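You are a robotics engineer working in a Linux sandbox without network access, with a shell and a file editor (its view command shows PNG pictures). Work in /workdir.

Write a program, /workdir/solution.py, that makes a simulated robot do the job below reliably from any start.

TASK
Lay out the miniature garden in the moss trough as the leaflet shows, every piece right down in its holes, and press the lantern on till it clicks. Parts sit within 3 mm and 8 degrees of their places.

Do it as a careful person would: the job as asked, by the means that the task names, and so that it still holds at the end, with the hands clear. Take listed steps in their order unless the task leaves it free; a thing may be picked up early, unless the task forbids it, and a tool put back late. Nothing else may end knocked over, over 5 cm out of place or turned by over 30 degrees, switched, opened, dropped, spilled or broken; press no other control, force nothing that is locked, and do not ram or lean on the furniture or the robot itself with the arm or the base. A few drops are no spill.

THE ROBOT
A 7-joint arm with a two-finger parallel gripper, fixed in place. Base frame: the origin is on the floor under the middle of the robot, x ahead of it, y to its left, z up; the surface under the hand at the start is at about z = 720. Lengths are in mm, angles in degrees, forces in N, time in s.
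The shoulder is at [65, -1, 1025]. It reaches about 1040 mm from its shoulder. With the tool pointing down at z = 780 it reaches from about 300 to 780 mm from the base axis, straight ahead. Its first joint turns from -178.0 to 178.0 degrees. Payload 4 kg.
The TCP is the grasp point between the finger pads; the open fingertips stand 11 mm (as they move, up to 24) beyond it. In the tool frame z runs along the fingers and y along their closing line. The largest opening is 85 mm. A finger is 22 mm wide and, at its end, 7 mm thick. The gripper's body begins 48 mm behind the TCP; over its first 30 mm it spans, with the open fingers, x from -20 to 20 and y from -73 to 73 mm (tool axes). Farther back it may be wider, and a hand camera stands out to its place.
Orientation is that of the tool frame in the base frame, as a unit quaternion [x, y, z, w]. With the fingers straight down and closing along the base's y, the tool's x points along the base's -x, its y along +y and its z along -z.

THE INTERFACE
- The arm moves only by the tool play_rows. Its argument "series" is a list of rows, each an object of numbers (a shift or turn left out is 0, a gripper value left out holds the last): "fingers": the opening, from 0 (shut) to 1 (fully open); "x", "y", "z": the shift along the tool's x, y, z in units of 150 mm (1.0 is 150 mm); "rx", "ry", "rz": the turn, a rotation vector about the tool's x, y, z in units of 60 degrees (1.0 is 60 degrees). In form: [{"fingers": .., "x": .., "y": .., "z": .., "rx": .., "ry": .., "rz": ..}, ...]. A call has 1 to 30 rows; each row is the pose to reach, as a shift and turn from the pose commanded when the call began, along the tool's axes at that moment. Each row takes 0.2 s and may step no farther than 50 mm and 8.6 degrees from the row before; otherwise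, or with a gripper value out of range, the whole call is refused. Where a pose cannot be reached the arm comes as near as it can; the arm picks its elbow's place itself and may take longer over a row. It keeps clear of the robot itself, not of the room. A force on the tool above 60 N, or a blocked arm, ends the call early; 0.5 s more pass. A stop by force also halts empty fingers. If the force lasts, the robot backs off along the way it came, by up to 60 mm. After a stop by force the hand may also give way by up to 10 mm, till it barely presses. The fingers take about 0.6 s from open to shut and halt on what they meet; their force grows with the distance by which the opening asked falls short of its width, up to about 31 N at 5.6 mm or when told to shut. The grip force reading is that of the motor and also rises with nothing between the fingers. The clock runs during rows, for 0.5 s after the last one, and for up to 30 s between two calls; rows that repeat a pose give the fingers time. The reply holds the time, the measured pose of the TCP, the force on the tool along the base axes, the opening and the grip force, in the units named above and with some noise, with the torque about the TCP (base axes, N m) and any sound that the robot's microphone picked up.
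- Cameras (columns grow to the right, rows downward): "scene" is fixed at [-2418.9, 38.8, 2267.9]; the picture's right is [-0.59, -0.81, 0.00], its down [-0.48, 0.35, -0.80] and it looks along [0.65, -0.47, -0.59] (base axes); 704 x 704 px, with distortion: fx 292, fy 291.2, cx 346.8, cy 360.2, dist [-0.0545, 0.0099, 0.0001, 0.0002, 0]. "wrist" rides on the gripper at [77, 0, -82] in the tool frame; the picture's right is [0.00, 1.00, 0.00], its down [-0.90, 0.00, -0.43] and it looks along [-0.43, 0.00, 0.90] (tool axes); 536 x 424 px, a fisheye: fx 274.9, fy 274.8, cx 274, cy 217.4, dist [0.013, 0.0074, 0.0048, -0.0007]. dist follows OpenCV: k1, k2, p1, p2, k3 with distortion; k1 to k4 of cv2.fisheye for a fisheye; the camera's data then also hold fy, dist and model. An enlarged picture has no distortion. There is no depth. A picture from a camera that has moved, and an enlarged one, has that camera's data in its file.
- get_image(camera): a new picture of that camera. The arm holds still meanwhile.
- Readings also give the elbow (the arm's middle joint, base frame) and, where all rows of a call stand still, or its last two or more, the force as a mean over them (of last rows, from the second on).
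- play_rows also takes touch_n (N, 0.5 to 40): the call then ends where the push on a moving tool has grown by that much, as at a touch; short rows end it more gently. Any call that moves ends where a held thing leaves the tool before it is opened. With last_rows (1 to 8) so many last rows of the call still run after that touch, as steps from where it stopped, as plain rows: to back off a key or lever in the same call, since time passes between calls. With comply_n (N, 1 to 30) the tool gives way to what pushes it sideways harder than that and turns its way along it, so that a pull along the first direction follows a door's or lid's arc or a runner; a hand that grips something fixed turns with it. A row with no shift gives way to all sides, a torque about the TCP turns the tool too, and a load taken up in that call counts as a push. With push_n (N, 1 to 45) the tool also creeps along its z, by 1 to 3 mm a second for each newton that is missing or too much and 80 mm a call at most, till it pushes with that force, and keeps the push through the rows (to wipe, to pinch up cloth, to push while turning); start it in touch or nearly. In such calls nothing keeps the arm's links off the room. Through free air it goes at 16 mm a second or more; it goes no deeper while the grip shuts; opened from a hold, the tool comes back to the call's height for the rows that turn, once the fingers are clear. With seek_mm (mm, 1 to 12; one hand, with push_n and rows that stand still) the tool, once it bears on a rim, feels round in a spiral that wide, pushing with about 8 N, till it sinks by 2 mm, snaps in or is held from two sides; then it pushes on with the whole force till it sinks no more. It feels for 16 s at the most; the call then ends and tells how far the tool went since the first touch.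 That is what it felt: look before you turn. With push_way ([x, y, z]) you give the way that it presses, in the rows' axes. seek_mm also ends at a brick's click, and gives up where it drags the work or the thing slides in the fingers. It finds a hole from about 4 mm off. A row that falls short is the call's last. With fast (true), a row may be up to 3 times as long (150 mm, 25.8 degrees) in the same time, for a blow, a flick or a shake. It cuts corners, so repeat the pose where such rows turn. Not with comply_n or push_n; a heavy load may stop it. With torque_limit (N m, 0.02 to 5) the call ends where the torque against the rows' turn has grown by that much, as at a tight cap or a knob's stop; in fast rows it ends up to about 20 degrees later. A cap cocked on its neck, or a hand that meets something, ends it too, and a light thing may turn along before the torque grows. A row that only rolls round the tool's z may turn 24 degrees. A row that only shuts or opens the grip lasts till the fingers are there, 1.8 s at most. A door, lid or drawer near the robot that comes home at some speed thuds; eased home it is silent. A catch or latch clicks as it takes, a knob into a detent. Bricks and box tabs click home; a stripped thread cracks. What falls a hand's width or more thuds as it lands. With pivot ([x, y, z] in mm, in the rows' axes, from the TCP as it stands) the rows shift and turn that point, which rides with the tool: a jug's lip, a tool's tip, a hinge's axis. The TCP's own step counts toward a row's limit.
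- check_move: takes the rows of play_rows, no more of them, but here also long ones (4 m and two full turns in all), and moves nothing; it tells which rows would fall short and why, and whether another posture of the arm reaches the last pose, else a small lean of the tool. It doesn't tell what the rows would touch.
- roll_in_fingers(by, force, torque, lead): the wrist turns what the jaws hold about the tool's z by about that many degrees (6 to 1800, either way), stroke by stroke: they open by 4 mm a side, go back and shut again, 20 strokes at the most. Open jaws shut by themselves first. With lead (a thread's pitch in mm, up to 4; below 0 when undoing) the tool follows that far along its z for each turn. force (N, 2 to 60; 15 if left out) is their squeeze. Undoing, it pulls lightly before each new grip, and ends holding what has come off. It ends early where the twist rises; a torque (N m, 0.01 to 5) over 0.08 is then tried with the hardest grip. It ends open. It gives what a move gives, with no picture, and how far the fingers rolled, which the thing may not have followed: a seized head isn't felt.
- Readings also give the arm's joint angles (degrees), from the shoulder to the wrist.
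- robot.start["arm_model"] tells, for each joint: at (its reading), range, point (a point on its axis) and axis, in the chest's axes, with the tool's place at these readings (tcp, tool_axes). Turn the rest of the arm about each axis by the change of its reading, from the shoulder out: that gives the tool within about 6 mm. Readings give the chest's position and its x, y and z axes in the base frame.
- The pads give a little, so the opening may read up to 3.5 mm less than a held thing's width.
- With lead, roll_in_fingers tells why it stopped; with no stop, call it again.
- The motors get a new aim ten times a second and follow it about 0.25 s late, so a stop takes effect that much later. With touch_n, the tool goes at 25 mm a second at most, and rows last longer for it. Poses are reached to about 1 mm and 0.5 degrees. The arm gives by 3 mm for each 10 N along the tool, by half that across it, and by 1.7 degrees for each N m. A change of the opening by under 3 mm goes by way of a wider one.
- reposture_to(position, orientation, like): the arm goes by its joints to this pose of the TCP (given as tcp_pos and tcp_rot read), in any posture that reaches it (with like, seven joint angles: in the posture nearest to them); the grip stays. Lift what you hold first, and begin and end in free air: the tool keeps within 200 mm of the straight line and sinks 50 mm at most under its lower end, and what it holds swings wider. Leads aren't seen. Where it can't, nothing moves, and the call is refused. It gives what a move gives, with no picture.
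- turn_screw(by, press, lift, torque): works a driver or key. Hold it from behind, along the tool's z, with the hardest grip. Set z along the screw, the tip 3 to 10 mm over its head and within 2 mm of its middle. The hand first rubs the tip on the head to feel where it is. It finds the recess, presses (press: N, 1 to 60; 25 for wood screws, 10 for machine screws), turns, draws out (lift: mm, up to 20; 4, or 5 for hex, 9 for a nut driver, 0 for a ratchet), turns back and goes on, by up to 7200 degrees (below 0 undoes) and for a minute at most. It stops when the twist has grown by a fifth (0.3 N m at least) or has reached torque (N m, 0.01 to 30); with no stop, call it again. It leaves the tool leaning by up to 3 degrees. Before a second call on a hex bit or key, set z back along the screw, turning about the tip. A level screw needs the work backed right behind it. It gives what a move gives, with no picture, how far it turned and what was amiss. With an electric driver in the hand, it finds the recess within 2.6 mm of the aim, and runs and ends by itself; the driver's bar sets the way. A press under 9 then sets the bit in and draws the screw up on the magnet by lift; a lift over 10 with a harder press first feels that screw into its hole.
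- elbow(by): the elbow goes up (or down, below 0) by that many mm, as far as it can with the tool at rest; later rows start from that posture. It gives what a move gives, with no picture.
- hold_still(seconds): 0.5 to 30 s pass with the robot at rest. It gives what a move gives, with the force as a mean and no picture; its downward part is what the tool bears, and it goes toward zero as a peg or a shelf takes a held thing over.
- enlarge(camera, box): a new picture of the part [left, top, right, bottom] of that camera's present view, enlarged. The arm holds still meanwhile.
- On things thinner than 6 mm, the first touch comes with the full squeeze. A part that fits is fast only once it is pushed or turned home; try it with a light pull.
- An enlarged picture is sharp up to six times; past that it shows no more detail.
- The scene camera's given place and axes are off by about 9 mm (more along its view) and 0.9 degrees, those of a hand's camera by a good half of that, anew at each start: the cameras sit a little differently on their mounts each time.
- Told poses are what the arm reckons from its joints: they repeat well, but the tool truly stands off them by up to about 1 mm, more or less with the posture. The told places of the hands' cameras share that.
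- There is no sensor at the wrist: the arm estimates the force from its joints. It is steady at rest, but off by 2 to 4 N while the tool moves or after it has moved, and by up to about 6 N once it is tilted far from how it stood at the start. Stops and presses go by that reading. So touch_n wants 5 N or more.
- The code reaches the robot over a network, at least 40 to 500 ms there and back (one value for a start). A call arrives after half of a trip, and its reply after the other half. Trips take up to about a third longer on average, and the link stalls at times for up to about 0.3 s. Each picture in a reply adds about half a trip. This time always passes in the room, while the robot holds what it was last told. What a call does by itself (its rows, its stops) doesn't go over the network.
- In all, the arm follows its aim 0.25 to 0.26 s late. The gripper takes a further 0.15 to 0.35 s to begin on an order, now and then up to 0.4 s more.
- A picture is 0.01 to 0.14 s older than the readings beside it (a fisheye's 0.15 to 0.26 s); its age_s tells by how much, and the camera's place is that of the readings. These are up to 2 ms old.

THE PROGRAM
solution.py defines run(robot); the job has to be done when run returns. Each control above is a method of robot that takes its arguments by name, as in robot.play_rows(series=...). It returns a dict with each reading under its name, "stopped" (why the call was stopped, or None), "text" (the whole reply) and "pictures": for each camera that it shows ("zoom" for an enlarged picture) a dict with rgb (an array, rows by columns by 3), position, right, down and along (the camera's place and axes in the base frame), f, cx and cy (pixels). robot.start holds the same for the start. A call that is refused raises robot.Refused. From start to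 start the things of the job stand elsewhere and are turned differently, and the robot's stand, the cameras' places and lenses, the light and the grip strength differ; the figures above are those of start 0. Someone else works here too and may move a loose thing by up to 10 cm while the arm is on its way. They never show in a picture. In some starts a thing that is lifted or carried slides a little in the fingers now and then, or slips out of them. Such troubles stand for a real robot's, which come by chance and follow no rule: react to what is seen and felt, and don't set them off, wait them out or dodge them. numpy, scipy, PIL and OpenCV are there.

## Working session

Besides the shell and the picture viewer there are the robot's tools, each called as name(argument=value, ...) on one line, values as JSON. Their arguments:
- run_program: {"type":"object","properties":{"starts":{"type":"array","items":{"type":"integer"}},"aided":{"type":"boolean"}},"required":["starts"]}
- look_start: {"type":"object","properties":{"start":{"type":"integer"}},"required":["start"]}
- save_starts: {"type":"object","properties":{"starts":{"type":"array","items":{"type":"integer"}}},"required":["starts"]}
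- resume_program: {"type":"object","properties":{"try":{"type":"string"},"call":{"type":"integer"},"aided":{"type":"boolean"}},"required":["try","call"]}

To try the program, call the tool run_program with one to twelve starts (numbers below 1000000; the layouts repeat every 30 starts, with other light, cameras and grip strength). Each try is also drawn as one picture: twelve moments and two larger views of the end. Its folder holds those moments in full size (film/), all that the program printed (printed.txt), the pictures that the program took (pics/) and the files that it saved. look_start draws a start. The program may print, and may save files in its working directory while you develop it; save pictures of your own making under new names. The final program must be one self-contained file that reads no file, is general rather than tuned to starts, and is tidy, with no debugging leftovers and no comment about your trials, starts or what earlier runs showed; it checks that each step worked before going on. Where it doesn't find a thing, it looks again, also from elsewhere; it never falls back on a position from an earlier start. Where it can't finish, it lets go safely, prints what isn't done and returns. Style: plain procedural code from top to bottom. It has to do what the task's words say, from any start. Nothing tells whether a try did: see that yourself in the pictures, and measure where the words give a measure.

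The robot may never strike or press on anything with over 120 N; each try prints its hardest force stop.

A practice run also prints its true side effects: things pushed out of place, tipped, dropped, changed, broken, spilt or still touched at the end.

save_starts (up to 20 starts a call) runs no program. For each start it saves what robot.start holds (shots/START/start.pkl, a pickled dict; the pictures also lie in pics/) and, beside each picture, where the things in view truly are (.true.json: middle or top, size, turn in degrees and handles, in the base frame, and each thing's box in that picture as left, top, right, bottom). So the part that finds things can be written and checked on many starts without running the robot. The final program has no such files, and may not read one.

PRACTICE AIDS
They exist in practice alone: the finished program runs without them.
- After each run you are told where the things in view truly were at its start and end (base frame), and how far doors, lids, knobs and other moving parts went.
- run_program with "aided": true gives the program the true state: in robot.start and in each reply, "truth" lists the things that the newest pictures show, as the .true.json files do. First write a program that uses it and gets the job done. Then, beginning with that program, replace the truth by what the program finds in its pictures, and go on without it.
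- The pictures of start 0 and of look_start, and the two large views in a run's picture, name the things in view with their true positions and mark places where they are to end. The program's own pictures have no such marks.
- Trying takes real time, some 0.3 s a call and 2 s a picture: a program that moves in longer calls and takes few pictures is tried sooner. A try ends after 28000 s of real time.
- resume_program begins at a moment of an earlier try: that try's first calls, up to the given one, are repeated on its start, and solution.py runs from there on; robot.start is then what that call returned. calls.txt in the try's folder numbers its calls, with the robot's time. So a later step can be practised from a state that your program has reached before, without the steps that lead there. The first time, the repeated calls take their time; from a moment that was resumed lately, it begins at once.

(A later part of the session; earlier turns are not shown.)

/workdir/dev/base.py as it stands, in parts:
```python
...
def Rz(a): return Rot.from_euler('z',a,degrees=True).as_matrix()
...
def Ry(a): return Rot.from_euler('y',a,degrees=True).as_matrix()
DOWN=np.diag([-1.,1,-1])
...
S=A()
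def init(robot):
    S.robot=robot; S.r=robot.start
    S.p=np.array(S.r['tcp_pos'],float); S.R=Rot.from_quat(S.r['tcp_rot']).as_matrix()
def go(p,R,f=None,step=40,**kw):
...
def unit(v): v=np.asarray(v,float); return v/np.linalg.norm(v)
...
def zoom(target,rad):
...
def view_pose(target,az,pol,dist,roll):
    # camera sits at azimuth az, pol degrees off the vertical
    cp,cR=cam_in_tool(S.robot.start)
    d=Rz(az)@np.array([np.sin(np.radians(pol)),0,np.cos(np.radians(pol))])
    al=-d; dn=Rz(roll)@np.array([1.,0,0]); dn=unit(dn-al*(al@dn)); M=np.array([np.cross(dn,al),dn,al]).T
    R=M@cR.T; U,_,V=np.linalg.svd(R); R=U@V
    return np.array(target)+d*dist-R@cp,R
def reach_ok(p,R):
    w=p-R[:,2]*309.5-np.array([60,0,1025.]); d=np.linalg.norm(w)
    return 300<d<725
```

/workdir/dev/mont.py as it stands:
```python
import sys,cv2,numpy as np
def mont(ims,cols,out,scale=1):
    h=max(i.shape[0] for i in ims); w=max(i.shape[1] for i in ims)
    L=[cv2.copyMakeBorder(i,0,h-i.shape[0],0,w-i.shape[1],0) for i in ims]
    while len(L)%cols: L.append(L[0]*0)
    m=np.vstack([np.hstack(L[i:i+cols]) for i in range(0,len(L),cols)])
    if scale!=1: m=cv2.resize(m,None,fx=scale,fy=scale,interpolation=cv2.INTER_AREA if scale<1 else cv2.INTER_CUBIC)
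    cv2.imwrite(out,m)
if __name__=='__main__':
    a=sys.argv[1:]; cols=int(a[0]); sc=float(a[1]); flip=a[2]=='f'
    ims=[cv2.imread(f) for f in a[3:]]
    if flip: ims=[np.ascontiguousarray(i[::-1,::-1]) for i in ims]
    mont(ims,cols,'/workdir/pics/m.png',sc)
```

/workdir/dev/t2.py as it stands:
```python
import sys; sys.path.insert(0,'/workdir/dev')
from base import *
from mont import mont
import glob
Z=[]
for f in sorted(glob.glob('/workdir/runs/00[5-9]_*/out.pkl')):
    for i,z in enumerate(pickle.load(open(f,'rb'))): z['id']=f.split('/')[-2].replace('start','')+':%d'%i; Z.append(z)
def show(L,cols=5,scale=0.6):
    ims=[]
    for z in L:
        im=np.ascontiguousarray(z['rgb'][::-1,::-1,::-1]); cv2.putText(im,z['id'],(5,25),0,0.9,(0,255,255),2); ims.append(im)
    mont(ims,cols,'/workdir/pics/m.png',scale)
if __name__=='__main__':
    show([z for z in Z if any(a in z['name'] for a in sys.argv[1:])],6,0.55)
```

View /workdir/pics/m.png

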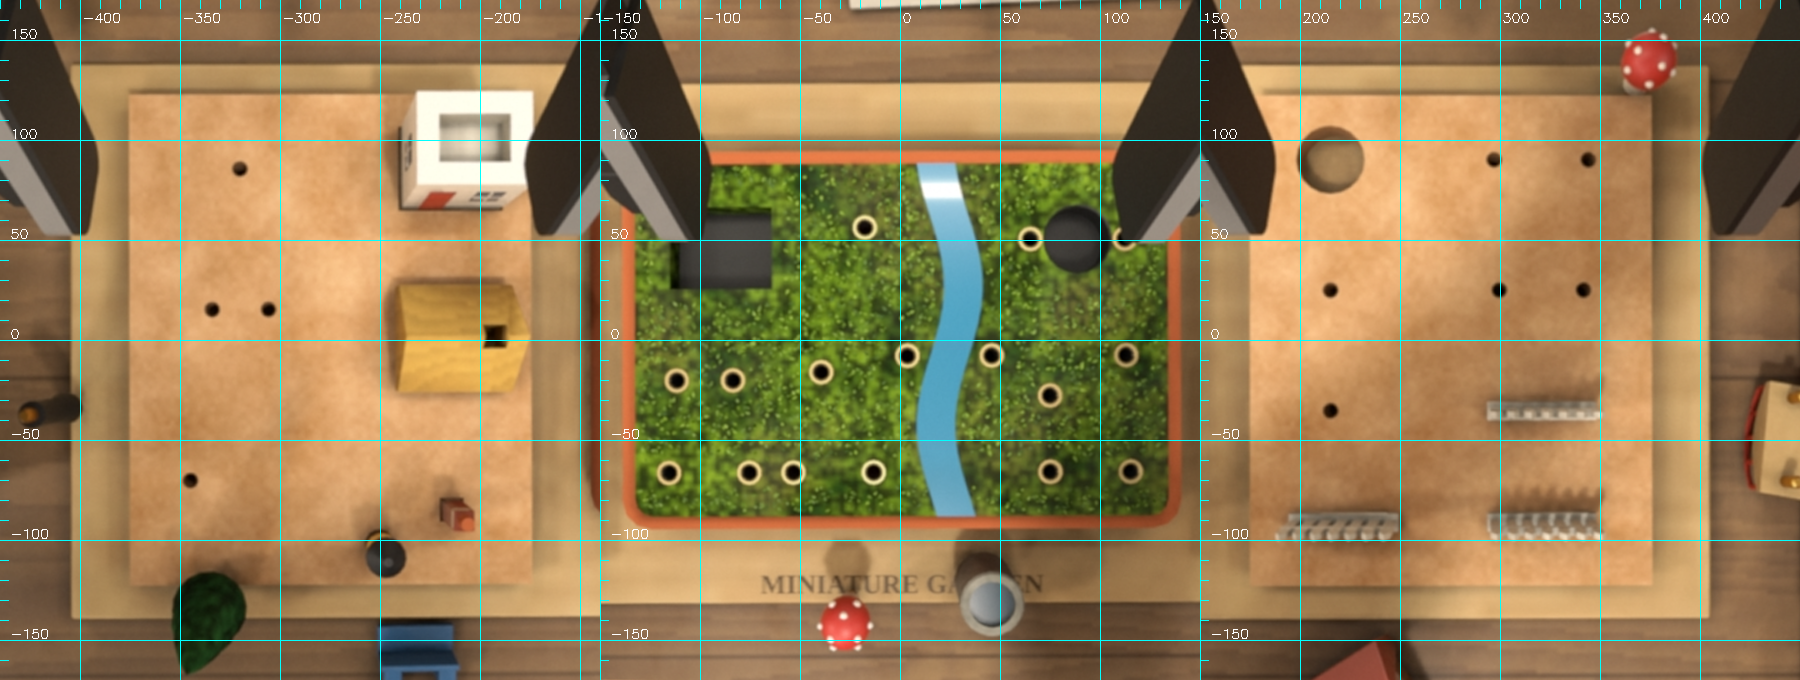

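```bash
cd /workdir; cat >> dev/base.py <<'E'

SH=np.array([60,0,1025.])
def ik(p,R,sw=0,flip=1):
    w=np.array(p)-R[:,2]*309.5-SH; d=np.linalg.norm(w); a,b=420.8,314.4
    if d>a+b: return None
    u=w/d; up=unit(np.array([0,0,1.])-u*u[2]); v=up*np.cos(np.radians(sw))+np.cross(u,up)*np.sin(np.radians(sw))
    t=(a*a-b*b+d*d)/(2*d); e=u*t+v*np.sqrt(a*a-t*t)
    q1=np.degrees(np.arctan2(e[1],e[0])); q2=np.degrees(np.arccos(e[2]/a))
    if e[:2]@w[:2]<0: q1=(q1+360)%360-180; q2=-q2
    M=Rz(q1)@Ry(q2); f=M.T@(w-e)/b
    q3=-np.degrees(np.arctan2(f[1],f[0])); q4=np.degrees(np.arccos(f[2]))
    M=M@Rz(-q3)@Ry(q4); z=M.T@R[:,2]
    q5=-np.degrees(np.arctan2(flip*z[1],flip*z[0])); q6=flip*np.degrees(np.arccos(z[2]))
    N=(M@Rz(-q5)@Ry(q6)).T@R@np.diag([-1,-1,1.])
    return [float(x) for x in(q1,q2,q3,q4,q5,q6,-np.degrees(np.arctan2(N[1,0],N[0,0])))]
def jump(p,R,sw=0):
    q=min((ik(p,R,sw,f) for f in(1,-1)),key=lambda q:abs(q[4]) if q else 0)
    if q is None: print('no ik',p); return False
    try: S.r=S.robot.reposture_to(position=[float(x) for x in p],orientation=[float(x) for x in Rot.from_matrix(R).as_quat()],like=q)
    except S.robot.Refused as e: print('refused',e,np.round(q)); return False
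    S.p=np.array(p,float);S.R=R
    if np.abs(np.array(q)-S.r['joint angles']).max()>8: print('like',np.round(q),S.r['joint angles'],S.r['stopped'])
    return True
def grip(mm):
    S.r=S.robot.play_rows(series=[{'fingers':mm/85}]); return S.r
def tip(g): return 11+np.sqrt(57.5**2-(37-(85.2-g)/2)**2)-44
def szoom(target,rad):
    pic=S.robot.start['pictures']['scene']; M=np.array([pic['right'],pic['down'],pic['along']])
    u=cv2.projectPoints((M@(np.array(target)-pic['position']))[None],np.zeros(3),np.zeros(3),np.array([[pic['f'],0,pic['cx']],[0,pic.get('fy',pic['f']),pic['cy']],[0,0,1]]),np.array(pic.get('dist',np.zeros(5))))[0].ravel()
    h=pic['f']*rad/np.linalg.norm(np.array(target)-pic['position'])
    r=S.robot.enlarge(camera='scene',box=[int(u[0]-h),int(u[1]-h),int(u[0]+h),int(u[1]+h)])
    z=r['pictures']['zoom']; z['tcp']=(S.r['tcp_pos'],S.r['tcp_rot']); z['truth']=r.get('truth'); z['gap']=S.r['finger_gap']
    return z
E
cat > solution.py <<'E'
import sys; sys.path.insert(0,'/workdir/dev')
from base import *
def run(robot):
    init(robot)
    T={t['name']:t for t in robot.start['truth']}
    c=np.array([527,25,0.]); K=Rz(-90); out=[]
    def add(z,n): z['name']=n; out.append(z); pickle.dump(out,open('out.pkl','wb'))
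    sc=robot.start['pictures']['scene']; print(sc['position'],sc['along'],sc.get('model'))
    show=sc['position']+unit(np.array([450,-200,1050])-sc['position'])*450; ray=unit(show-sc['position'])
    side=unit(np.cross([0,0,1],ray)); dn=np.cross(side,ray); dn*=-np.sign(dn[2])
    RA=np.array([ray,np.cross(dn,ray),dn]).T
    jump(show,RA)
    for g in(85,40,5):
        grip(g); add(szoom(show-dn*60,110),'hand')
    go(show,RA@Rz(90)); add(szoom(show-dn*60,130),'hand'); add(szoom(show-dn*160,250),'hand')
    go(show,RA@Rz(150)); add(szoom(show-dn*60,130),'hand')
    N=Rz(180)@DOWN
    for name,z,yaw in(('picket fence',762,0),('brick chimney',758,0),('post lantern',758,0),('thatched roof',754,0),('model cottage',765,0)):
        p=np.array(T[name]['centre']); w=T[name]['size'][0]; R=N
        if name=='picket fence': R=Rz(90)@N; w=5
        jump(np.r_[p[:2],950],R); grip(w+20); P=np.r_[p[:2],z+tip(w)]; go(P,R); r=grip(0); print(name,r['finger_gap'],r['gripper_force'],r['force'])
        go(P+[0,0,30],R,step=10); go(P+[0,0,200],R); jump(show,RA)
        h=T[name]['size'][0]*.5+18
        add(szoom(show+S.R[:,2]*30,h),name); go(show,RA@Rz(90)); add(szoom(show+S.R[:,2]*30,h),name)
        go(show,RA@Ry(-35)); add(szoom(S.p+S.R[:,2]*30,h),name); add(zoom(S.p+S.R[:,2]*30,h+5),name)
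        jump(P+[0,0,200],R); go(P+[0,0,22],R); r=go(P,R,step=4,touch_n=8); print(r['text'].split('\n')[0],r['force'],r['stopped']); grip(w+15); go(P+[0,0,200],R)
    for x in(70,180,290):
      for z in(800,890):
        tg=c+K@[x,190+(z-720)*.38,z]; P,R=view_pose(tg,180,55,300,180)
        if jump(P,R): add(zoom(tg,65),'leaflet')
    print([t for t in out[-1]['truth'] if 'miniature' in t['name']])
E
```

```text
(no output)
```

run_program(starts=[4], aided=true)

```text
start 4: the program crashed; ended at 19 s after 10 calls; force stops 0; side effects: none; picture: runs/006_start4/film.png
truly, at the start (base frame, mm): model cottage middle [612.0, 240.0, 757.0], turned -90.0 degrees; stone well middle [395.0, -20.0, 746.0], turned -161.0 degrees; well canopy middle [333.0, -206.0, 732.0], turned -58.0 degrees; arched bridge middle [476.0, -419.0, 737.0], turned -10.0 degrees; model fir tree middle [398.0, 359.0, 773.0], turned -36.0 degrees; garden seat middle [356.0, 254.0, 728.0], turned -89.0 degrees; model lamp post middle [493.0, 432.0, 760.0], turned -123.0 degrees; picket fence middle [492.0, -295.0, 752.0], turned -90.0 degrees; picket fence middle [437.0, -295.0, 752.0], turned -90.0 degrees; picket fence middle [437.0, -197.0, 752.0], turned -90.0 degrees; spotted toadstool middle [656.0, -343.0, 752.0], turned -63.0 degrees; spotted toadstool middle [387.0, 53.0, 752.0], turned -29.0 degrees; thatched roof middle [527.0, 240.0, 755.0], turned -90.0 degrees; brick chimney middle [442.0, 240.0, 751.0], turned -90.0 degrees; post lantern middle [425.0, 276.0, 758.0], turned 87.0 degrees; moss trough middle [527.0, 25.0, 746.0], turned -90.0 degrees
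truly, at the end (base frame, mm): model cottage middle [612.0, 240.0, 757.0], turned -90.0 degrees; stone well middle [395.0, -20.0, 746.0], turned -161.0 degrees; well canopy middle [333.0, -206.0, 732.0], turned -58.0 degrees; arched bridge middle [476.0, -419.0, 737.0], turned -10.0 degrees; model fir tree middle [398.0, 359.0, 773.0], turned -36.0 degrees; garden seat middle [356.0, 254.0, 728.0], turned -89.0 degrees; model lamp post middle [493.0, 432.0, 760.0], turned -123.0 degrees; picket fence middle [492.0, -295.0, 752.0], turned -90.0 degrees; picket fence middle [437.0, -295.0, 752.0], turned -90.0 degrees; picket fence middle [437.0, -197.0, 752.0], turned -90.0 degrees; spotted toadstool middle [656.0, -343.0, 752.0], turned -63.0 degrees; spotted toadstool middle [387.0, 53.0, 752.0], turned -29.0 degrees; thatched roof middle [527.0, 240.0, 755.0], turned -90.0 degrees; brick chimney middle [442.0, 240.0, 751.0], turned -90.0 degrees; post lantern middle [425.0, 276.0, 758.0], turned 87.0 degrees
[  57.4 -494.2 1437.6] [ 0.5807  0.4539 -0.6758] radial
Traceback (most recent call last):
  File "solution.py", line 15, in run
    go(show,RA@Rz(90)); add(szoom(show-dn*60,130),'hand'); add(szoom(show-dn*160,250),'hand')
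                                                               ~~~~~^^^^^^^^^^^^^^^^^
  File "/workdir/dev/base.py", line 94, in szoom
    r=S.robot.enlarge(camera='scene',box=[int(u[0]-h),int(u[1]-h),int(u[0]+h),int(u[1]+h)])
Refused: -24 is not a number from 0 to 704
```

```bash
cd /workdir; sed -i 's/box=\[int(u\[0\]-h),int(u\[1\]-h),int(u\[0\]+h),int(u\[1\]+h)\])/box=[int(np.clip(a,0,703)) for a in(u[0]-h,u[1]-h,u[0]+h,u[1]+h)])/' dev/base.py; rm runs/006_start4/out.pkl
```

```text
(no output)
```

run_program(starts=[4], aided=true)

```text
start 4: the program ran to its end; ended at 205 s after 113 calls; force stops 0; side effects: none; picture: runs/007_start4/film.png
truly, at the start (base frame, mm): model cottage middle [612.0, 240.0, 757.0], turned -90.0 degrees; stone well middle [395.0, -20.0, 746.0], turned -161.0 degrees; well canopy middle [333.0, -206.0, 732.0], turned -58.0 degrees; arched bridge middle [476.0, -419.0, 737.0], turned -10.0 degrees; model fir tree middle [398.0, 359.0, 773.0], turned -36.0 degrees; garden seat middle [356.0, 254.0, 728.0], turned -89.0 degrees; model lamp post middle [493.0, 432.0, 760.0], turned -123.0 degrees; picket fence middle [492.0, -295.0, 752.0], turned -90.0 degrees; picket fence middle [437.0, -295.0, 752.0], turned -90.0 degrees; picket fence middle [437.0, -197.0, 752.0], turned -90.0 degrees; spotted toadstool middle [656.0, -343.0, 752.0], turned -63.0 degrees; spotted toadstool middle [387.0, 53.0, 752.0], turned -29.0 degrees; thatched roof middle [527.0, 240.0, 755.0], turned -90.0 degrees; brick chimney middle [442.0, 240.0, 751.0], turned -90.0 degrees; post lantern middle [425.0, 276.0, 758.0], turned 87.0 degrees; moss trough middle [527.0, 25.0, 746.0], turned -90.0 degrees
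truly, at the end (base frame, mm): model cottage middle [612.0, 240.0, 757.0], turned -90.0 degrees; stone well middle [395.0, -20.0, 746.0], turned -161.0 degrees; well canopy middle [333.0, -206.0, 732.0], turned -58.0 degrees; arched bridge middle [476.0, -419.0, 737.0], turned -10.0 degrees; model fir tree middle [398.0, 359.0, 773.0], turned -36.0 degrees; garden seat middle [356.0, 254.0, 728.0], turned -89.0 degrees; model lamp post middle [493.0, 432.0, 760.0], turned -123.0 degrees; picket fence middle [492.0, -295.0, 752.0], turned -90.0 degrees; picket fence middle [437.0, -295.0, 752.0], turned -90.0 degrees; picket fence middle [437.0, -197.0, 752.0], turned -90.0 degrees; spotted toadstool middle [656.0, -343.0, 752.0], turned -63.0 degrees; spotted toadstool middle [387.0, 53.0, 752.0], turned -29.0 degrees; thatched roof middle [528.0, 240.0, 755.0], turned -90.0 degrees; brick chimney middle [443.0, 240.0, 751.0], turned -90.0 degrees; post lantern middle [425.0, 276.0, 758.0], turned 87.0 degrees; miniature garden leaflet middle [820.0, -153.0, 853.0], turned -88.0 degrees
[  57.4 -494.2 1437.6] [ 0.5807  0.4539 -0.6758] radial
picket fence 4.0 22.1 [-0.6, -0.5, 0.2]
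t: 58.6 [-0.5, -1.3, 0.6] None
brick chimney 9.9 25.9 [-1.2, -0.7, 0.1]
refused it found no way there; nothing moved [-21.  21.  -0.  72.  33. 107.  62.]
t: 93.8 [-0.8, 0.7, 1.7] None
post lantern 18.8 25.9 [-0.4, -0.9, 0.7]
refused it found no way there; nothing moved [-21.  21.  -0.  72.  33. 107.  62.]
t: 122.4 [-1.5, -1.6, 1.3] None
thatched roof 56.1 25.1 [1.2, -1.1, -1.1]
refused it found no way there; nothing moved [ 27.  32.   0.  75.  -0.  72. -27.]
t: 152.6 [-0.3, -0.6, 1.5] None
model cottage 50.2 25.8 [-0.1, -0.1, 0.6]
t: 184.7 [-0.2, -1.1, 2.0] None
refused it found no way there; nothing moved [ -12.   66.    0.  148.   13. -114.    7.]
[{'name': 'miniature garden leaflet', 'centre': [820.0, -153.0, 853.0], 'size': [420.0, 193.0, 265.0], 'yaw': -88.0, 'tilt': 0, 'foot_top_z': [720.0, 985.0]}]
```

```bash
cd /workdir/dev; python3 -c "
from t2 import *
L=[z for z in Z if z['id'].startswith('007')]
for z in L:
    if z['name'] in('hand','leaflet'): z['rgb']=z['rgb'][::-1,::-1]
show([z for z in L if z['name'] in('hand','leaflet')],4,0.6)"
```

```text
(no output)
```

View /workdir/pics/m.png

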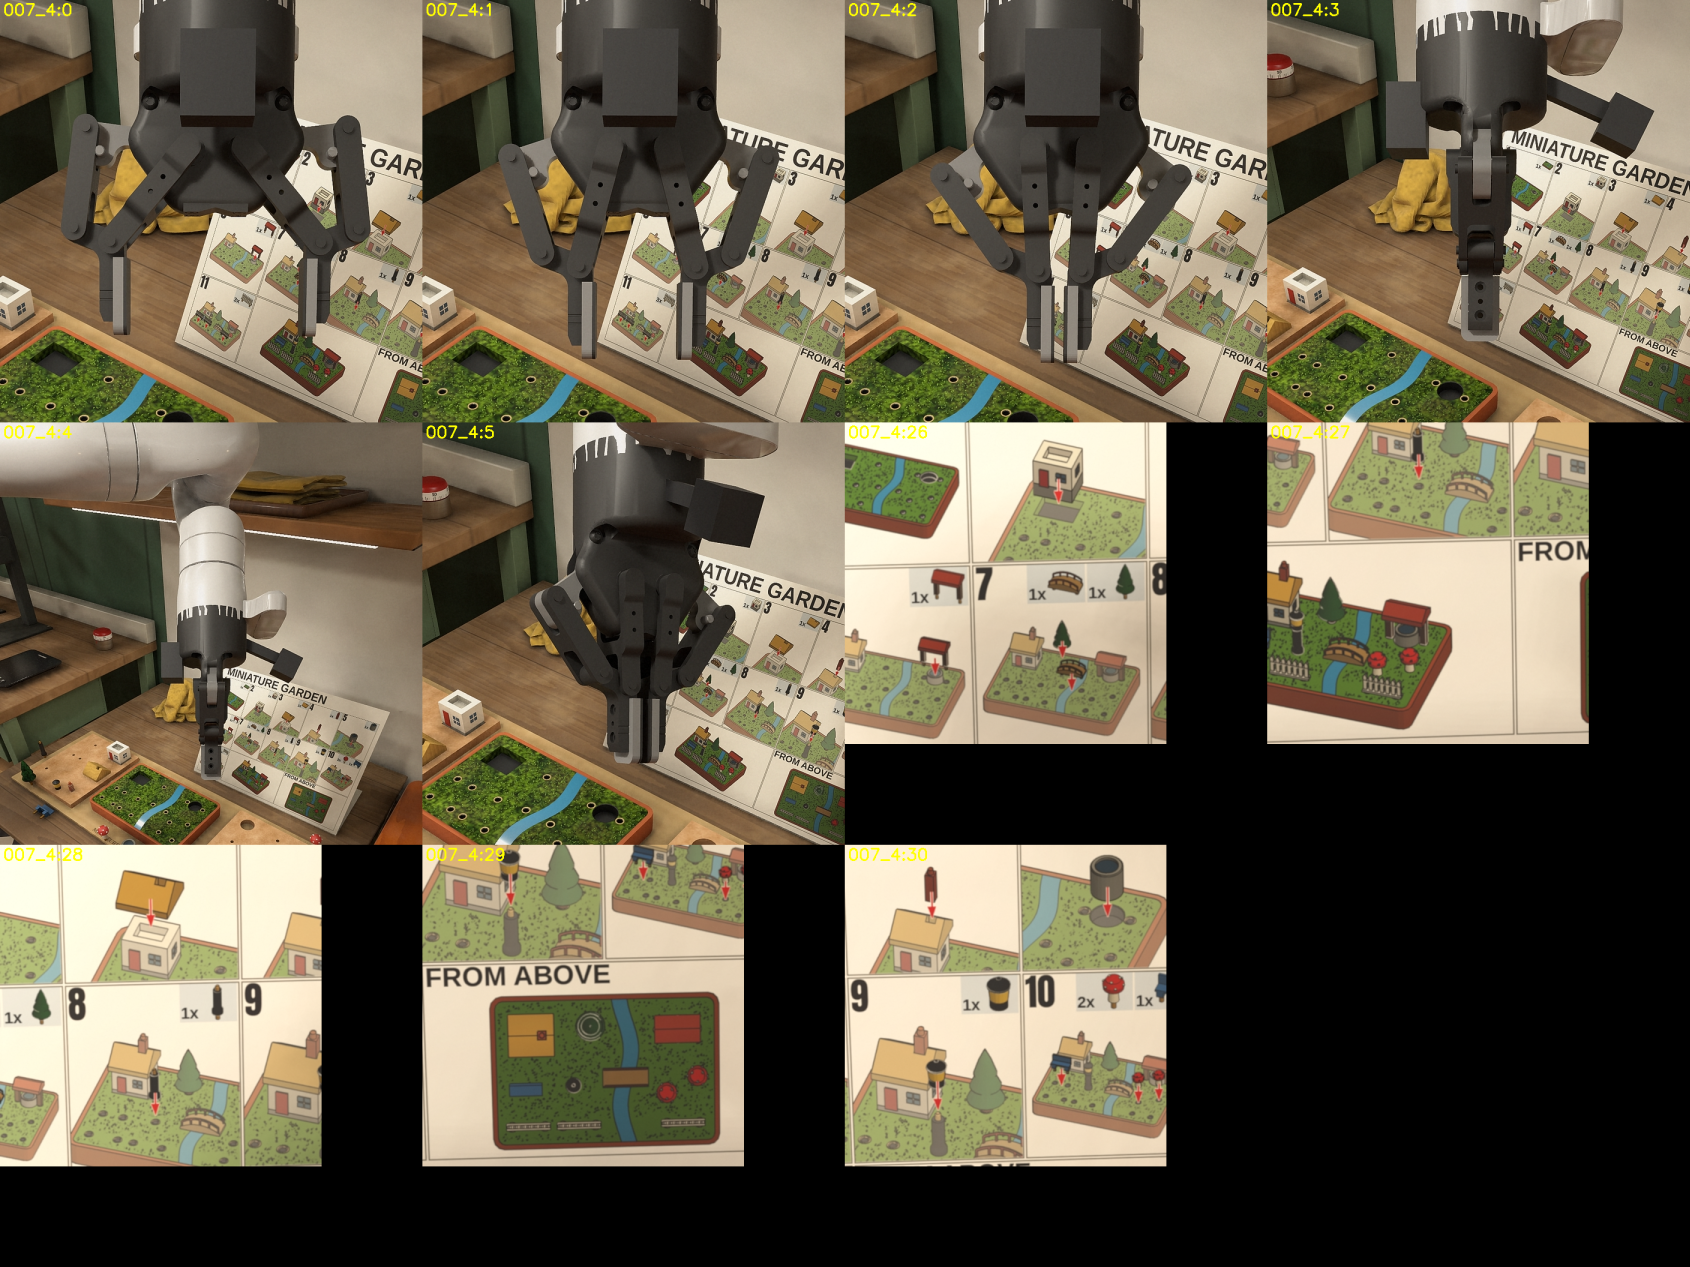

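```bash
cd /workdir/dev; python3 -c "
from t2 import *
L=[z for z in Z if z['id'].startswith('007') and z['name'] not in('hand','leaflet')]
for z in L:
    if 'q' not in z: z['rgb']=z['rgb'][::-1,::-1]
show([L[i] for i in(0,1,2,3,7,11,12,13,14,15,16,18,19)],5,0.65)"
```

```text
(no output)
```

View /workdir/pics/m.png

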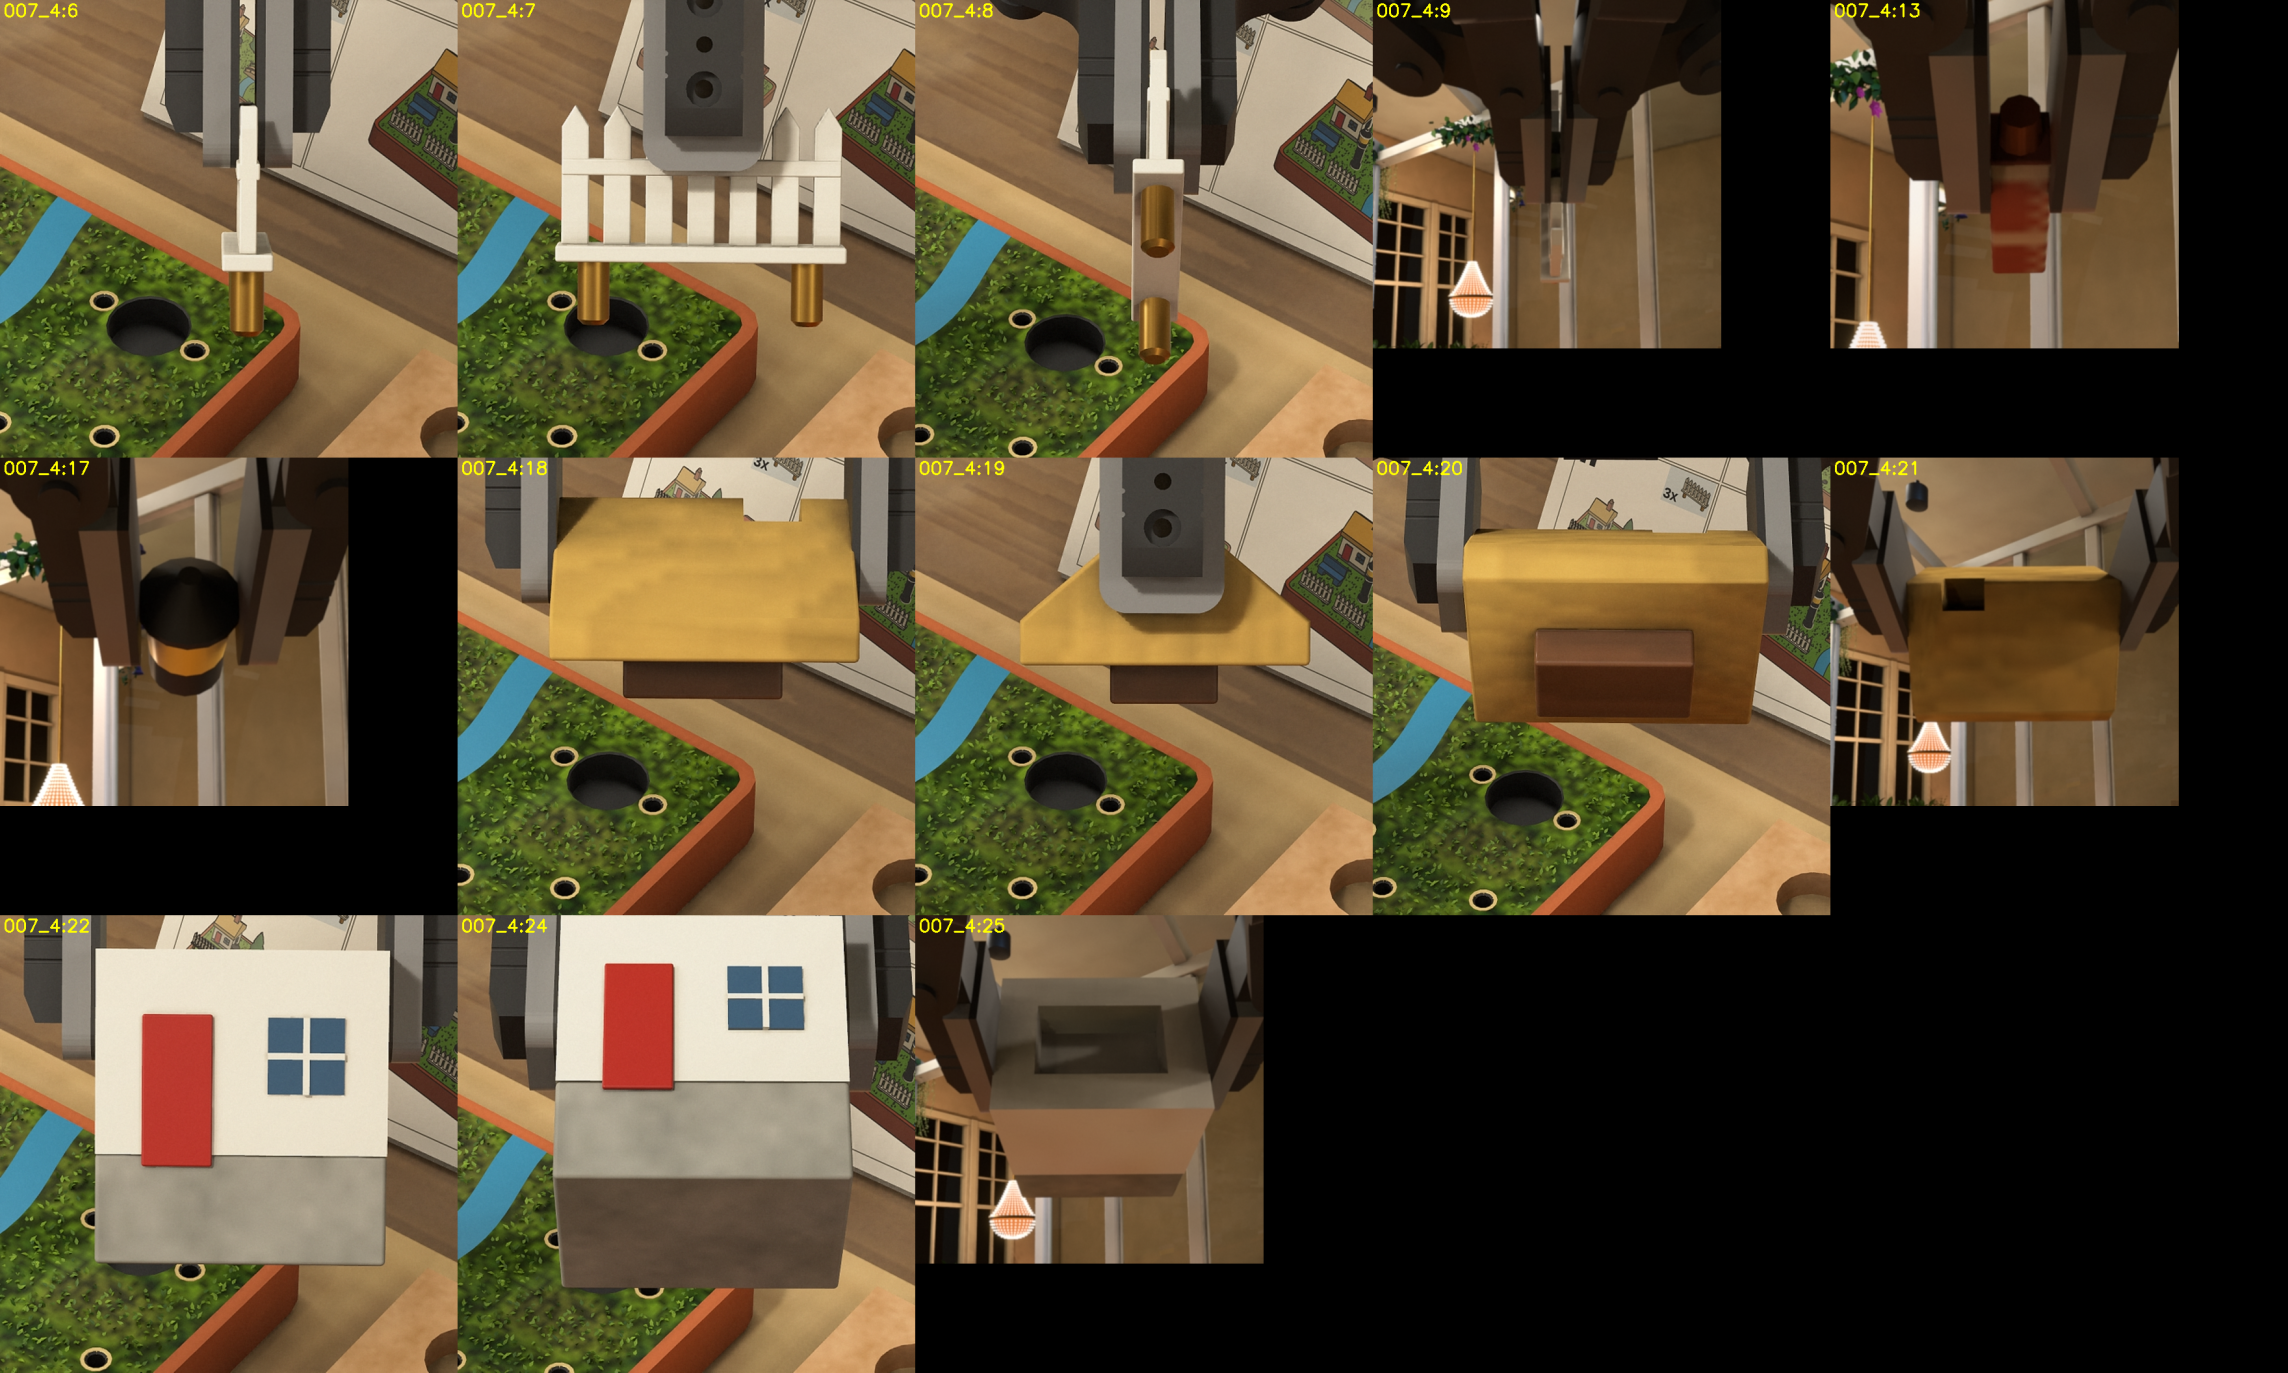

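```bash
cd /workdir
mkdir -p src; cat > src/a_geometry.py <<'E'
"""Lays out the miniature garden in the order of the leaflet.

Lengths are in mm and angles in degrees. A pose is a 4 x 4 matrix. Unless said otherwise it is
given in the kit's frame: origin on the floor under the middle of the trough, x along the trough
to the right, y to the back, z up.
"""
from functools import lru_cache

import cv2
import numpy as np
from scipy import ndimage, sparse
from scipy.optimize import least_squares
from scipy.spatial import ConvexHull
from scipy.spatial.transform import Rotation

cv2.setNumThreads(1)

# ---------------------------------------------------------------- geometry

UP = np.array([0.0, 0.0, 1.0])


def length(v):
    return np.linalg.norm(v, axis=-1)


def unit(v):
    v = np.asarray(v, float)
    return v / (length(v)[..., None] + 1e-12)


def turn(vector):
    return Rotation.from_rotvec(np.array(vector, float), degrees=True).as_matrix()


def turn_about(axis, angle):
    return turn(np.multiply.outer(angle, np.eye(3)[axis]))


def turn_vector(rotation):
    return Rotation.from_matrix(rotation).as_rotvec(degrees=True)


def pose(place=(0, 0, 0), rotation=np.eye(3)):
    shape = np.broadcast_shapes(np.shape(place)[:-1], np.shape(rotation)[:-2])
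    result = np.zeros(shape + (4, 4))
    result[..., :3, :3], result[..., :3, 3], result[..., 3, 3] = rotation, place, 1
    return result


def inverse(frame):
    return np.linalg.inv(frame)


def apply(frame, points):
    return np.asarray(points) @ frame[:3, :3].T + frame[:3, 3]


def shifted(frame, by):
    result = frame.copy()
    result[..., :3, 3] += by
    return result


def nudged(frame, step, pivot):
    """The frame turned by step[3:] about the pivot and shifted by step[:3]."""
    rotation = turn(step[3:6])
    return pose(pivot + step[:3] - rotation @ pivot, rotation) @ frame


def angle_between(a, b):
    return np.degrees(np.arccos(np.clip((unit(a) * unit(b)).sum(-1), -1, 1)))


def frame_along(z, x_hint):
    """A rotation with the given z axis and its x axis as near the hint as can be."""
    z = unit(z)
    y = unit(np.cross(z, x_hint))
    return np.stack([np.cross(y, z), y, np.broadcast_to(z, y.shape)], -1)


def least_turn(a, b):
    """The smallest rotation that takes direction a to direction b."""
    return turn(unit(np.cross(a, b) + [1e-9, 0, 0]) * angle_between(a, b))


def directions(count):
    z = 1 - (2 * np.arange(count) + 1) / count
    around = np.arange(count) * np.pi * (3 - np.sqrt(5))
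    return np.c_[np.sqrt(1 - z * z) * np.cos(around), np.sqrt(1 - z * z) * np.sin(around), z]


# ---------------------------------------------------------------- solids
# A solid is a union of convex blocks, each given by its colour and its corners.

def box(colour, xs, ys, zs):
    return colour, np.array([(x, y, z) for x in xs for y in ys for z in zs], float)


def span(middle, width):
    return middle - width / 2, middle + width / 2


def lathe(colour, profile, x=0.0, y=0.0, sides=20):
    around = (np.arange(sides) + 0.5) * 2 * np.pi / sides
    return colour, np.array([(x + r * np.cos(a), y + r * np.sin(a), z) for r, z in profile for a in around])


def prism_x(colour, xs, outline):
    return colour, np.array([(x, y, z) for x in xs for y, z in outline], float)


def prism_y(colour, ys, outline):
    return colour, np.array([(x, y, z) for y in ys for x, z in outline], float)


def make_solid(blocks, spacing=1.5):
    """Collects the faces of the blocks and points along their edges."""
    planes, first, edges = [], [], []
    corners = np.concatenate([points for _, points in blocks])
    offset = 0
    for _, points in blocks:
        hull = ConvexHull(points)
        first.append(sum(map(len, planes)))
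        planes.append(np.unique(hull.equations.round(5) + 0.0, axis=0))
        normals = hull.equations[:, :3]
        for k in range(3):
            other = hull.neighbors[:, k]
            bent = ((normals * normals[other]).sum(1) < 0.9999) & (other > np.arange(len(other)))
            ends = np.delete(hull.simplices, k, axis=1) + offset
            edges.append(np.c_[ends, normals, normals[other]][bent])
        offset += len(points)
    edges = np.concatenate(edges)
    ends = edges[:, :2].astype(int)
    along = corners[ends[:, 1]] - corners[ends[:, 0]]
    counts = np.maximum(1, np.round(length(along) / spacing)).astype(int)
    index = np.repeat(np.arange(len(edges)), counts)
    share = np.concatenate([(np.arange(n) + 0.5) / n for n in counts])
    middle = (corners.min(0) + corners.max(0)) / 2
    return {
        "blocks": blocks, "corners": corners, "middle": middle, "radius": length(corners - middle).max(),
        "planes": np.concatenate(planes).astype(np.float32), "first": np.array(first),
        "colours": np.array([COLOUR_INDEX[colour] for colour, _ in blocks]),
        "edge": corners[ends[index, 0]] + along[index] * share[:, None],
        "tangent": unit(along)[index], "faces": edges[index, 2:].reshape(-1, 2, 3),
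        "weight": (length(along) / counts / spacing)[index],
        "ends": ends[index], "share": share,  # DEV
    }


def block_planes(solid):
    return np.split(solid["planes"], solid["first"][1:])


def cast(solid, origin, targets):
    """Where rays from the origin first meet the solid: share of the way to the target, colour, normal."""
    rays = (targets - origin).astype(np.float32).T
    count = rays.shape[1]
    depth, colour, normal = np.full(count, 9.0, np.float32), np.full(count, -1), np.zeros((count, 3))
    for planes, paint in zip(block_planes(solid), solid["colours"]):
        height = planes[:, :3] @ np.float32(origin) + planes[:, 3]
        front = height > 0
        if not front.any():
            continue
        rate = (planes[:, :3] / -np.where(front, height, np.minimum(height, -1e-6))[:, None]) @ rays
        entry = rate[front].min(0)
        hit = np.flatnonzero((entry > rate[~front].max(0)) & (entry * depth > 1))
        depth[hit], colour[hit] = 1 / entry[hit], paint
        normal[hit] = planes[front][rate[:, hit][front].argmin(0), :3]
    return depth, colour, normal


def distance(solid, points):
    """How far the points are outside the solid, erring low near corners."""
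    points = np.float32(points).reshape(-1, 3).T
    return np.min([(p[:, :3] @ points + p[:, 3:]).max(0) for p in block_planes(solid)], axis=0)


def add_skin(solid, count):
    """Adds evenly spread points of the outer surface, with their normals and colours."""
    random = np.random.default_rng(0)
    hulls = [ConvexHull(points) for _, points in solid["blocks"]]
    triangles = np.concatenate([hull.points[hull.simplices] for hull in hulls])
    normals = np.concatenate([hull.equations[:, :3] for hull in hulls])
    colours = np.repeat(solid["colours"], [len(hull.simplices) for hull in hulls])
    area = np.cumsum(length(np.cross(triangles[:, 1] - triangles[:, 0], triangles[:, 2] - triangles[:, 0])))
    chosen = random.permutation(np.searchsorted(area, (np.arange(count) + 0.5) / count * area[-1]))
    points = np.einsum("nk,nkj->nj", random.dirichlet([1, 1, 1], count), triangles[chosen])
    outer = distance(solid, points + 0.1 * normals[chosen]) > 0.05
    solid.update(skin=points[outer], skin_normal=normals[chosen][outer], skin_colour=colours[chosen][outer])
    return solid


def visible_edges(solid, eye):
    """The edge points that show from the eye, with the colour on their left and right (-1: none)."""
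    sight = unit(solid["edge"] - eye)
    facing = np.einsum("nfj,nj->nf", solid["faces"], sight) < 0
    sharp = (solid["faces"][:, 0] * solid["faces"][:, 1]).sum(1) < 0.72
    index = np.flatnonzero((facing[:, 0] != facing[:, 1]) | (sharp & facing.any(1)))
    points = solid["edge"][index]
    aside = 0.45 * unit(np.cross(sight[index], solid["tangent"][index]))
    depth, colour, normal = cast(solid, eye, np.concatenate([points, points - aside, points + aside]))
    depth, colour, normal = depth.reshape(3, -1), colour.reshape(3, -1), normal.reshape(3, -1, 3)
    depth = (depth - 1) * length(points - eye)
    marked = (colour[1] != colour[2]) | ((normal[1] * normal[2]).sum(1) < 0.6) | (abs(depth[1] - depth[2]) > 8)
    keep = (depth[0] > -0.3) & marked
    return index[keep], colour[1:, keep].T


E
cat > src/b_kit.py <<'E'
COLOURS = dict.fromkeys("white stone red glass thatch brown brick clay water brass tan green black amber blue cream bench board cork moss rim stream steel".split())
COLOUR_INDEX = {name: i for i, name in enumerate(COLOURS)}
E
cat > dev/shapes0.py <<'E'
# parametric shapes for measuring
P0={
'cottage':dict(g=19,hx=15.6,hy=10.6,fl=36,d0=-17,d1=-5,dz0=17,dz1=43,wx=11,wz=36,ww=13,sy=0),
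'roof':dict(e0=8,e1=16,gx=27,gy=26,top=38,hx=12,hw=11,px=15,py=10),
'chimney':dict(h=36,r0=3.5,r1=3.2),
'lantern':dict(r0=7.5,z1=9,r1=7.5,r2=8.5,z2=20,r3=9.5,z3=21,r4=2),
'post':dict(r0=8,z1=15,r1=5.5,z2=21,r2=5.5,z3=51,rp=3,z4=57,rt=1.5,top=59.5),
'fir':dict(rt=5,z0=24,r0=18,z1=42,r0t=10,r1=14.5,z2=58,r1t=7.5,r2=10.5,r2t=.5),
'toadstool':dict(r0=6,r1=4.8,z0=30,c0=12,c1=11.5,c2=9.5,c3=6,top=44),
'well':dict(ri=11,zw=30),
'canopy':dict(pw=8,pd=8,z0=55,z1=58,ax=45,ar=2,rw=.3),
'bridge':dict(ze=15,zm=25,ry=10.8,rw=2.2,re=23,rm=34,rx=25.5,rt=2,p1=12.5,p2=25,pw=2),
'seat':dict(lw=9,ld=14,z1=22,z2=25,b0=5,b1=8),
'fence':dict(z1=15,sp=7.83,pw=5,pt=3,zs=37,r0=28,r1=31,rl=52)}
def peg(x=0): return lathe('brass',[(2,0),(3,1),(3,12)],x,sides=14)
def shape(n,p):
    g=type('o',(),p)
    if n=='cottage':
        B=[box('stone',(-25,25),(-20,20),(0,g.g)),box('white',(-25,25),(-20,20),(g.g,g.fl)),box('red',(g.d0,g.d1),(-20.6,-20),(g.dz0,g.dz1)),box('glass',span(g.wx,g.ww),(-20.4,-20),span(g.wz,g.ww))]
        for s in(-1,1): B+=[box('white',(s*g.hx,s*25),(-20,20),(g.fl,54)),box('white',(-g.hx,g.hx),(s*g.hy,s*20),(g.fl,54)),box('glass',(s*25,s*25.4),span(g.sy,g.ww),span(g.wz,g.ww))]
        return B
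    if n=='roof':
        tri=[(-g.gy,g.e1),(g.gy,g.e1),(0,g.top)]; a,b=span(g.hx,g.hw); h=g.hw/2; zz=g.top-(g.top-g.e1)*h/g.gy
        return [box('brown',(-g.px,g.px),(-g.py,g.py),(0,g.e0)),box('thatch',(-28,28),(-26,26),(g.e0,g.e1)),prism_x('thatch',(-g.gx,a),tri),prism_x('thatch',(b,g.gx),tri)]+[prism_x('thatch',(a,b),[(s*g.gy,g.e1),(s*h,g.e1),(s*h,zz)]) for s in(-1,1)]
    if n=='chimney': return [box('brick',(-5,5),(-5,5),(0,g.h)),lathe('clay',[(g.r0,g.h),(g.r1,42)],sides=12)]
    if n=='lantern': return [lathe('black',[(g.r0,0),(g.r0,g.z1)]),lathe('amber',[(g.r1,g.z1),(g.r2,g.z2)]),lathe('black',[(g.r3,g.z2),(g.r3,g.z3),(g.r4,28)])]
    if n=='post': return [peg(),lathe('black',[(g.r0,12),(g.r0,g.z1),(g.r1,g.z2)]),lathe('black',[(g.r1,g.z2),(g.r2,g.z3)]),lathe('brass',[(g.rp,g.z3),(g.rp,g.z4),(g.rt,g.top)],sides=14)]
    if n=='fir': return [peg(),lathe('brown',[(g.rt,12),(g.rt,g.z0)]),lathe('green',[(g.r0,g.z0),(g.r0t,g.z1)]),lathe('green',[(g.r1,g.z1),(g.r1t,g.z2)]),lathe('green',[(g.r2,g.z2),(g.r2t,86)])]
    if n=='toadstool': return [peg(),lathe('white',[(g.r0,12),(g.r1,g.z0)]),lathe('red',[(g.c0,g.z0),(g.c1,35),(g.c2,39),(g.c3,42.3),(1,g.top)])]
    if n=='well':
        B=[lathe('stone',[(16,0),(16,32)],sides=28),lathe('water',[(g.ri,32),(g.ri,32.1)],sides=28)]
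        return B
    if n=='canopy':
        c,a=lathe('brown',[(g.ar,-19.5),(g.ar,19.5)],g.ax,sides=10)
        return [peg(-23.5),peg(23.5),prism_x('brick',(-28,28),[(-17,g.z0),(17,g.z0),(-17,g.z1),(17,g.z1),(0,71)]),(c,a[:,::-1])]+[box('brown',span(s*23.5,g.pw),span(0,g.pd),(12,g.z0)) for s in(-1,1)]
    if n=='bridge':
        B=[peg(-21),peg(21),prism_y('tan',(-12,12),[(-28,12),(28,12)]+[(x,g.zm-(g.zm-g.ze)*(x/28)**2) for x in np.linspace(-28,28,9)])]
        rail=lambda x:g.rm-(g.rm-g.re)*(x/25)**2; xs=np.linspace(-g.rx,g.rx,7)
        for s in(-1,1):
            B+=[prism_y('red',span(s*g.ry,g.rw),[(x,rail(x)+d*g.rt/2) for x in xs[i:i+2] for d in(-1,1)]) for i in range(6)]
            B+=[box('red',span(x,g.pw),span(s*g.ry,g.pw),(g.zm-(g.zm-g.ze)*(x/28)**2-1,rail(x))) for x in(-g.p2,-g.p1,0,g.p1,g.p2)]
        return B
    if n=='seat': return [peg(-14),peg(14),box('blue',(-20,20),(-8,8),(g.z1,g.z2)),box('blue',(-20,20),(g.b0,g.b1),(g.z2,38))]+[box('blue',span(s*14,g.lw),span(0,g.ld),(12,g.z1)) for s in(-1,1)]
    if n=='fence':
        return [peg(-20),peg(20),box('white',(-27,27),(-4.5,4.5),(12,g.z1)),box('white',span(0,g.rl),(-2,2),(g.r0,g.r1))]+[prism_y('white',span(0,g.pt),[(i*g.sp+s*g.pw/2,z) for s in(-1,1) for z in(g.z1,g.zs)]+[(i*g.sp,40)]) for i in range(-3,4)]
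NAMES={'model cottage':'cottage','thatched roof':'roof','brick chimney':'chimney','post lantern':'lantern','model lamp post':'post','model fir tree':'fir','spotted toadstool':'toadstool','stone well':'well','well canopy':'canopy','arched bridge':'bridge','garden seat':'seat','picket fence':'fence'}
E
cat > solution.py <<'E'
import sys; sys.path.insert(0,'/workdir/dev')
from base import *
def run(robot):
    init(robot)
    T=[t for t in robot.start['truth'] if 'yaw' in t and t['size'][0]<100]
    ch=[t for t in T if t['name']=='brick chimney'][0]
    c=np.r_[ch['centre'][:2],0]-Rz(ch['yaw'])@[-215,-85,0]; K=Rz(ch['yaw'])
    out=[]; rng=np.random.default_rng(1)
    def add(z,n): z['name']=n; out.append(z)
    a0=np.degrees(np.arctan2(c[1],c[0]-60)); tg=c+[0,0,762]
    for i in range(30):
        P,R=view_pose(tg+np.r_[rng.normal(0,25,2),0],rng.uniform(0,360),rng.uniform(0,30),rng.uniform(270,340),a0+180+rng.uniform(-100,100))
        if not reach_ok(P,R) or (K.T@(P-R[:,2]*150-c))[1]>120 or not jump(P,R): continue
        add(zoom(tg,150),'cal')
        if i%5==0:
            go(P+rng.normal(0,25,3),R); add(zoom(tg,150),'cal'); robot.hold_still(seconds=1); add(zoom(tg,150),'cal')
    for t in T:
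        p=np.array(t['centre'])
        if not((t['tilt']>60 and t['name'] in('stone well','model fir tree','spotted toadstool','well canopy','model lamp post'))): continue
        a=np.degrees(np.arctan2(p[1],p[0]-60)); go(np.r_[S.p[:2],1000],S.R)
        for az,pol in((180,10),(180,25),(180,45),(130,35),(230,35)):
          for roll in(180,90,0):
            P,R=view_pose(p,a+az,pol,290,a+roll); k=K.T@(P-c)
            if reach_ok(P,R) and k[0]>-370 and k[1]<130 and jump(P,R):
                z=zoom(p,max(t['size'])*0.62+8); z['t']=t; add(z,t['name']); break
    for g in(85,40,10):
        grip(g); add(zoom(S.p,60),'fingers')
    pickle.dump(out,open('out.pkl','wb'))
E
```

```text
(no output)
```

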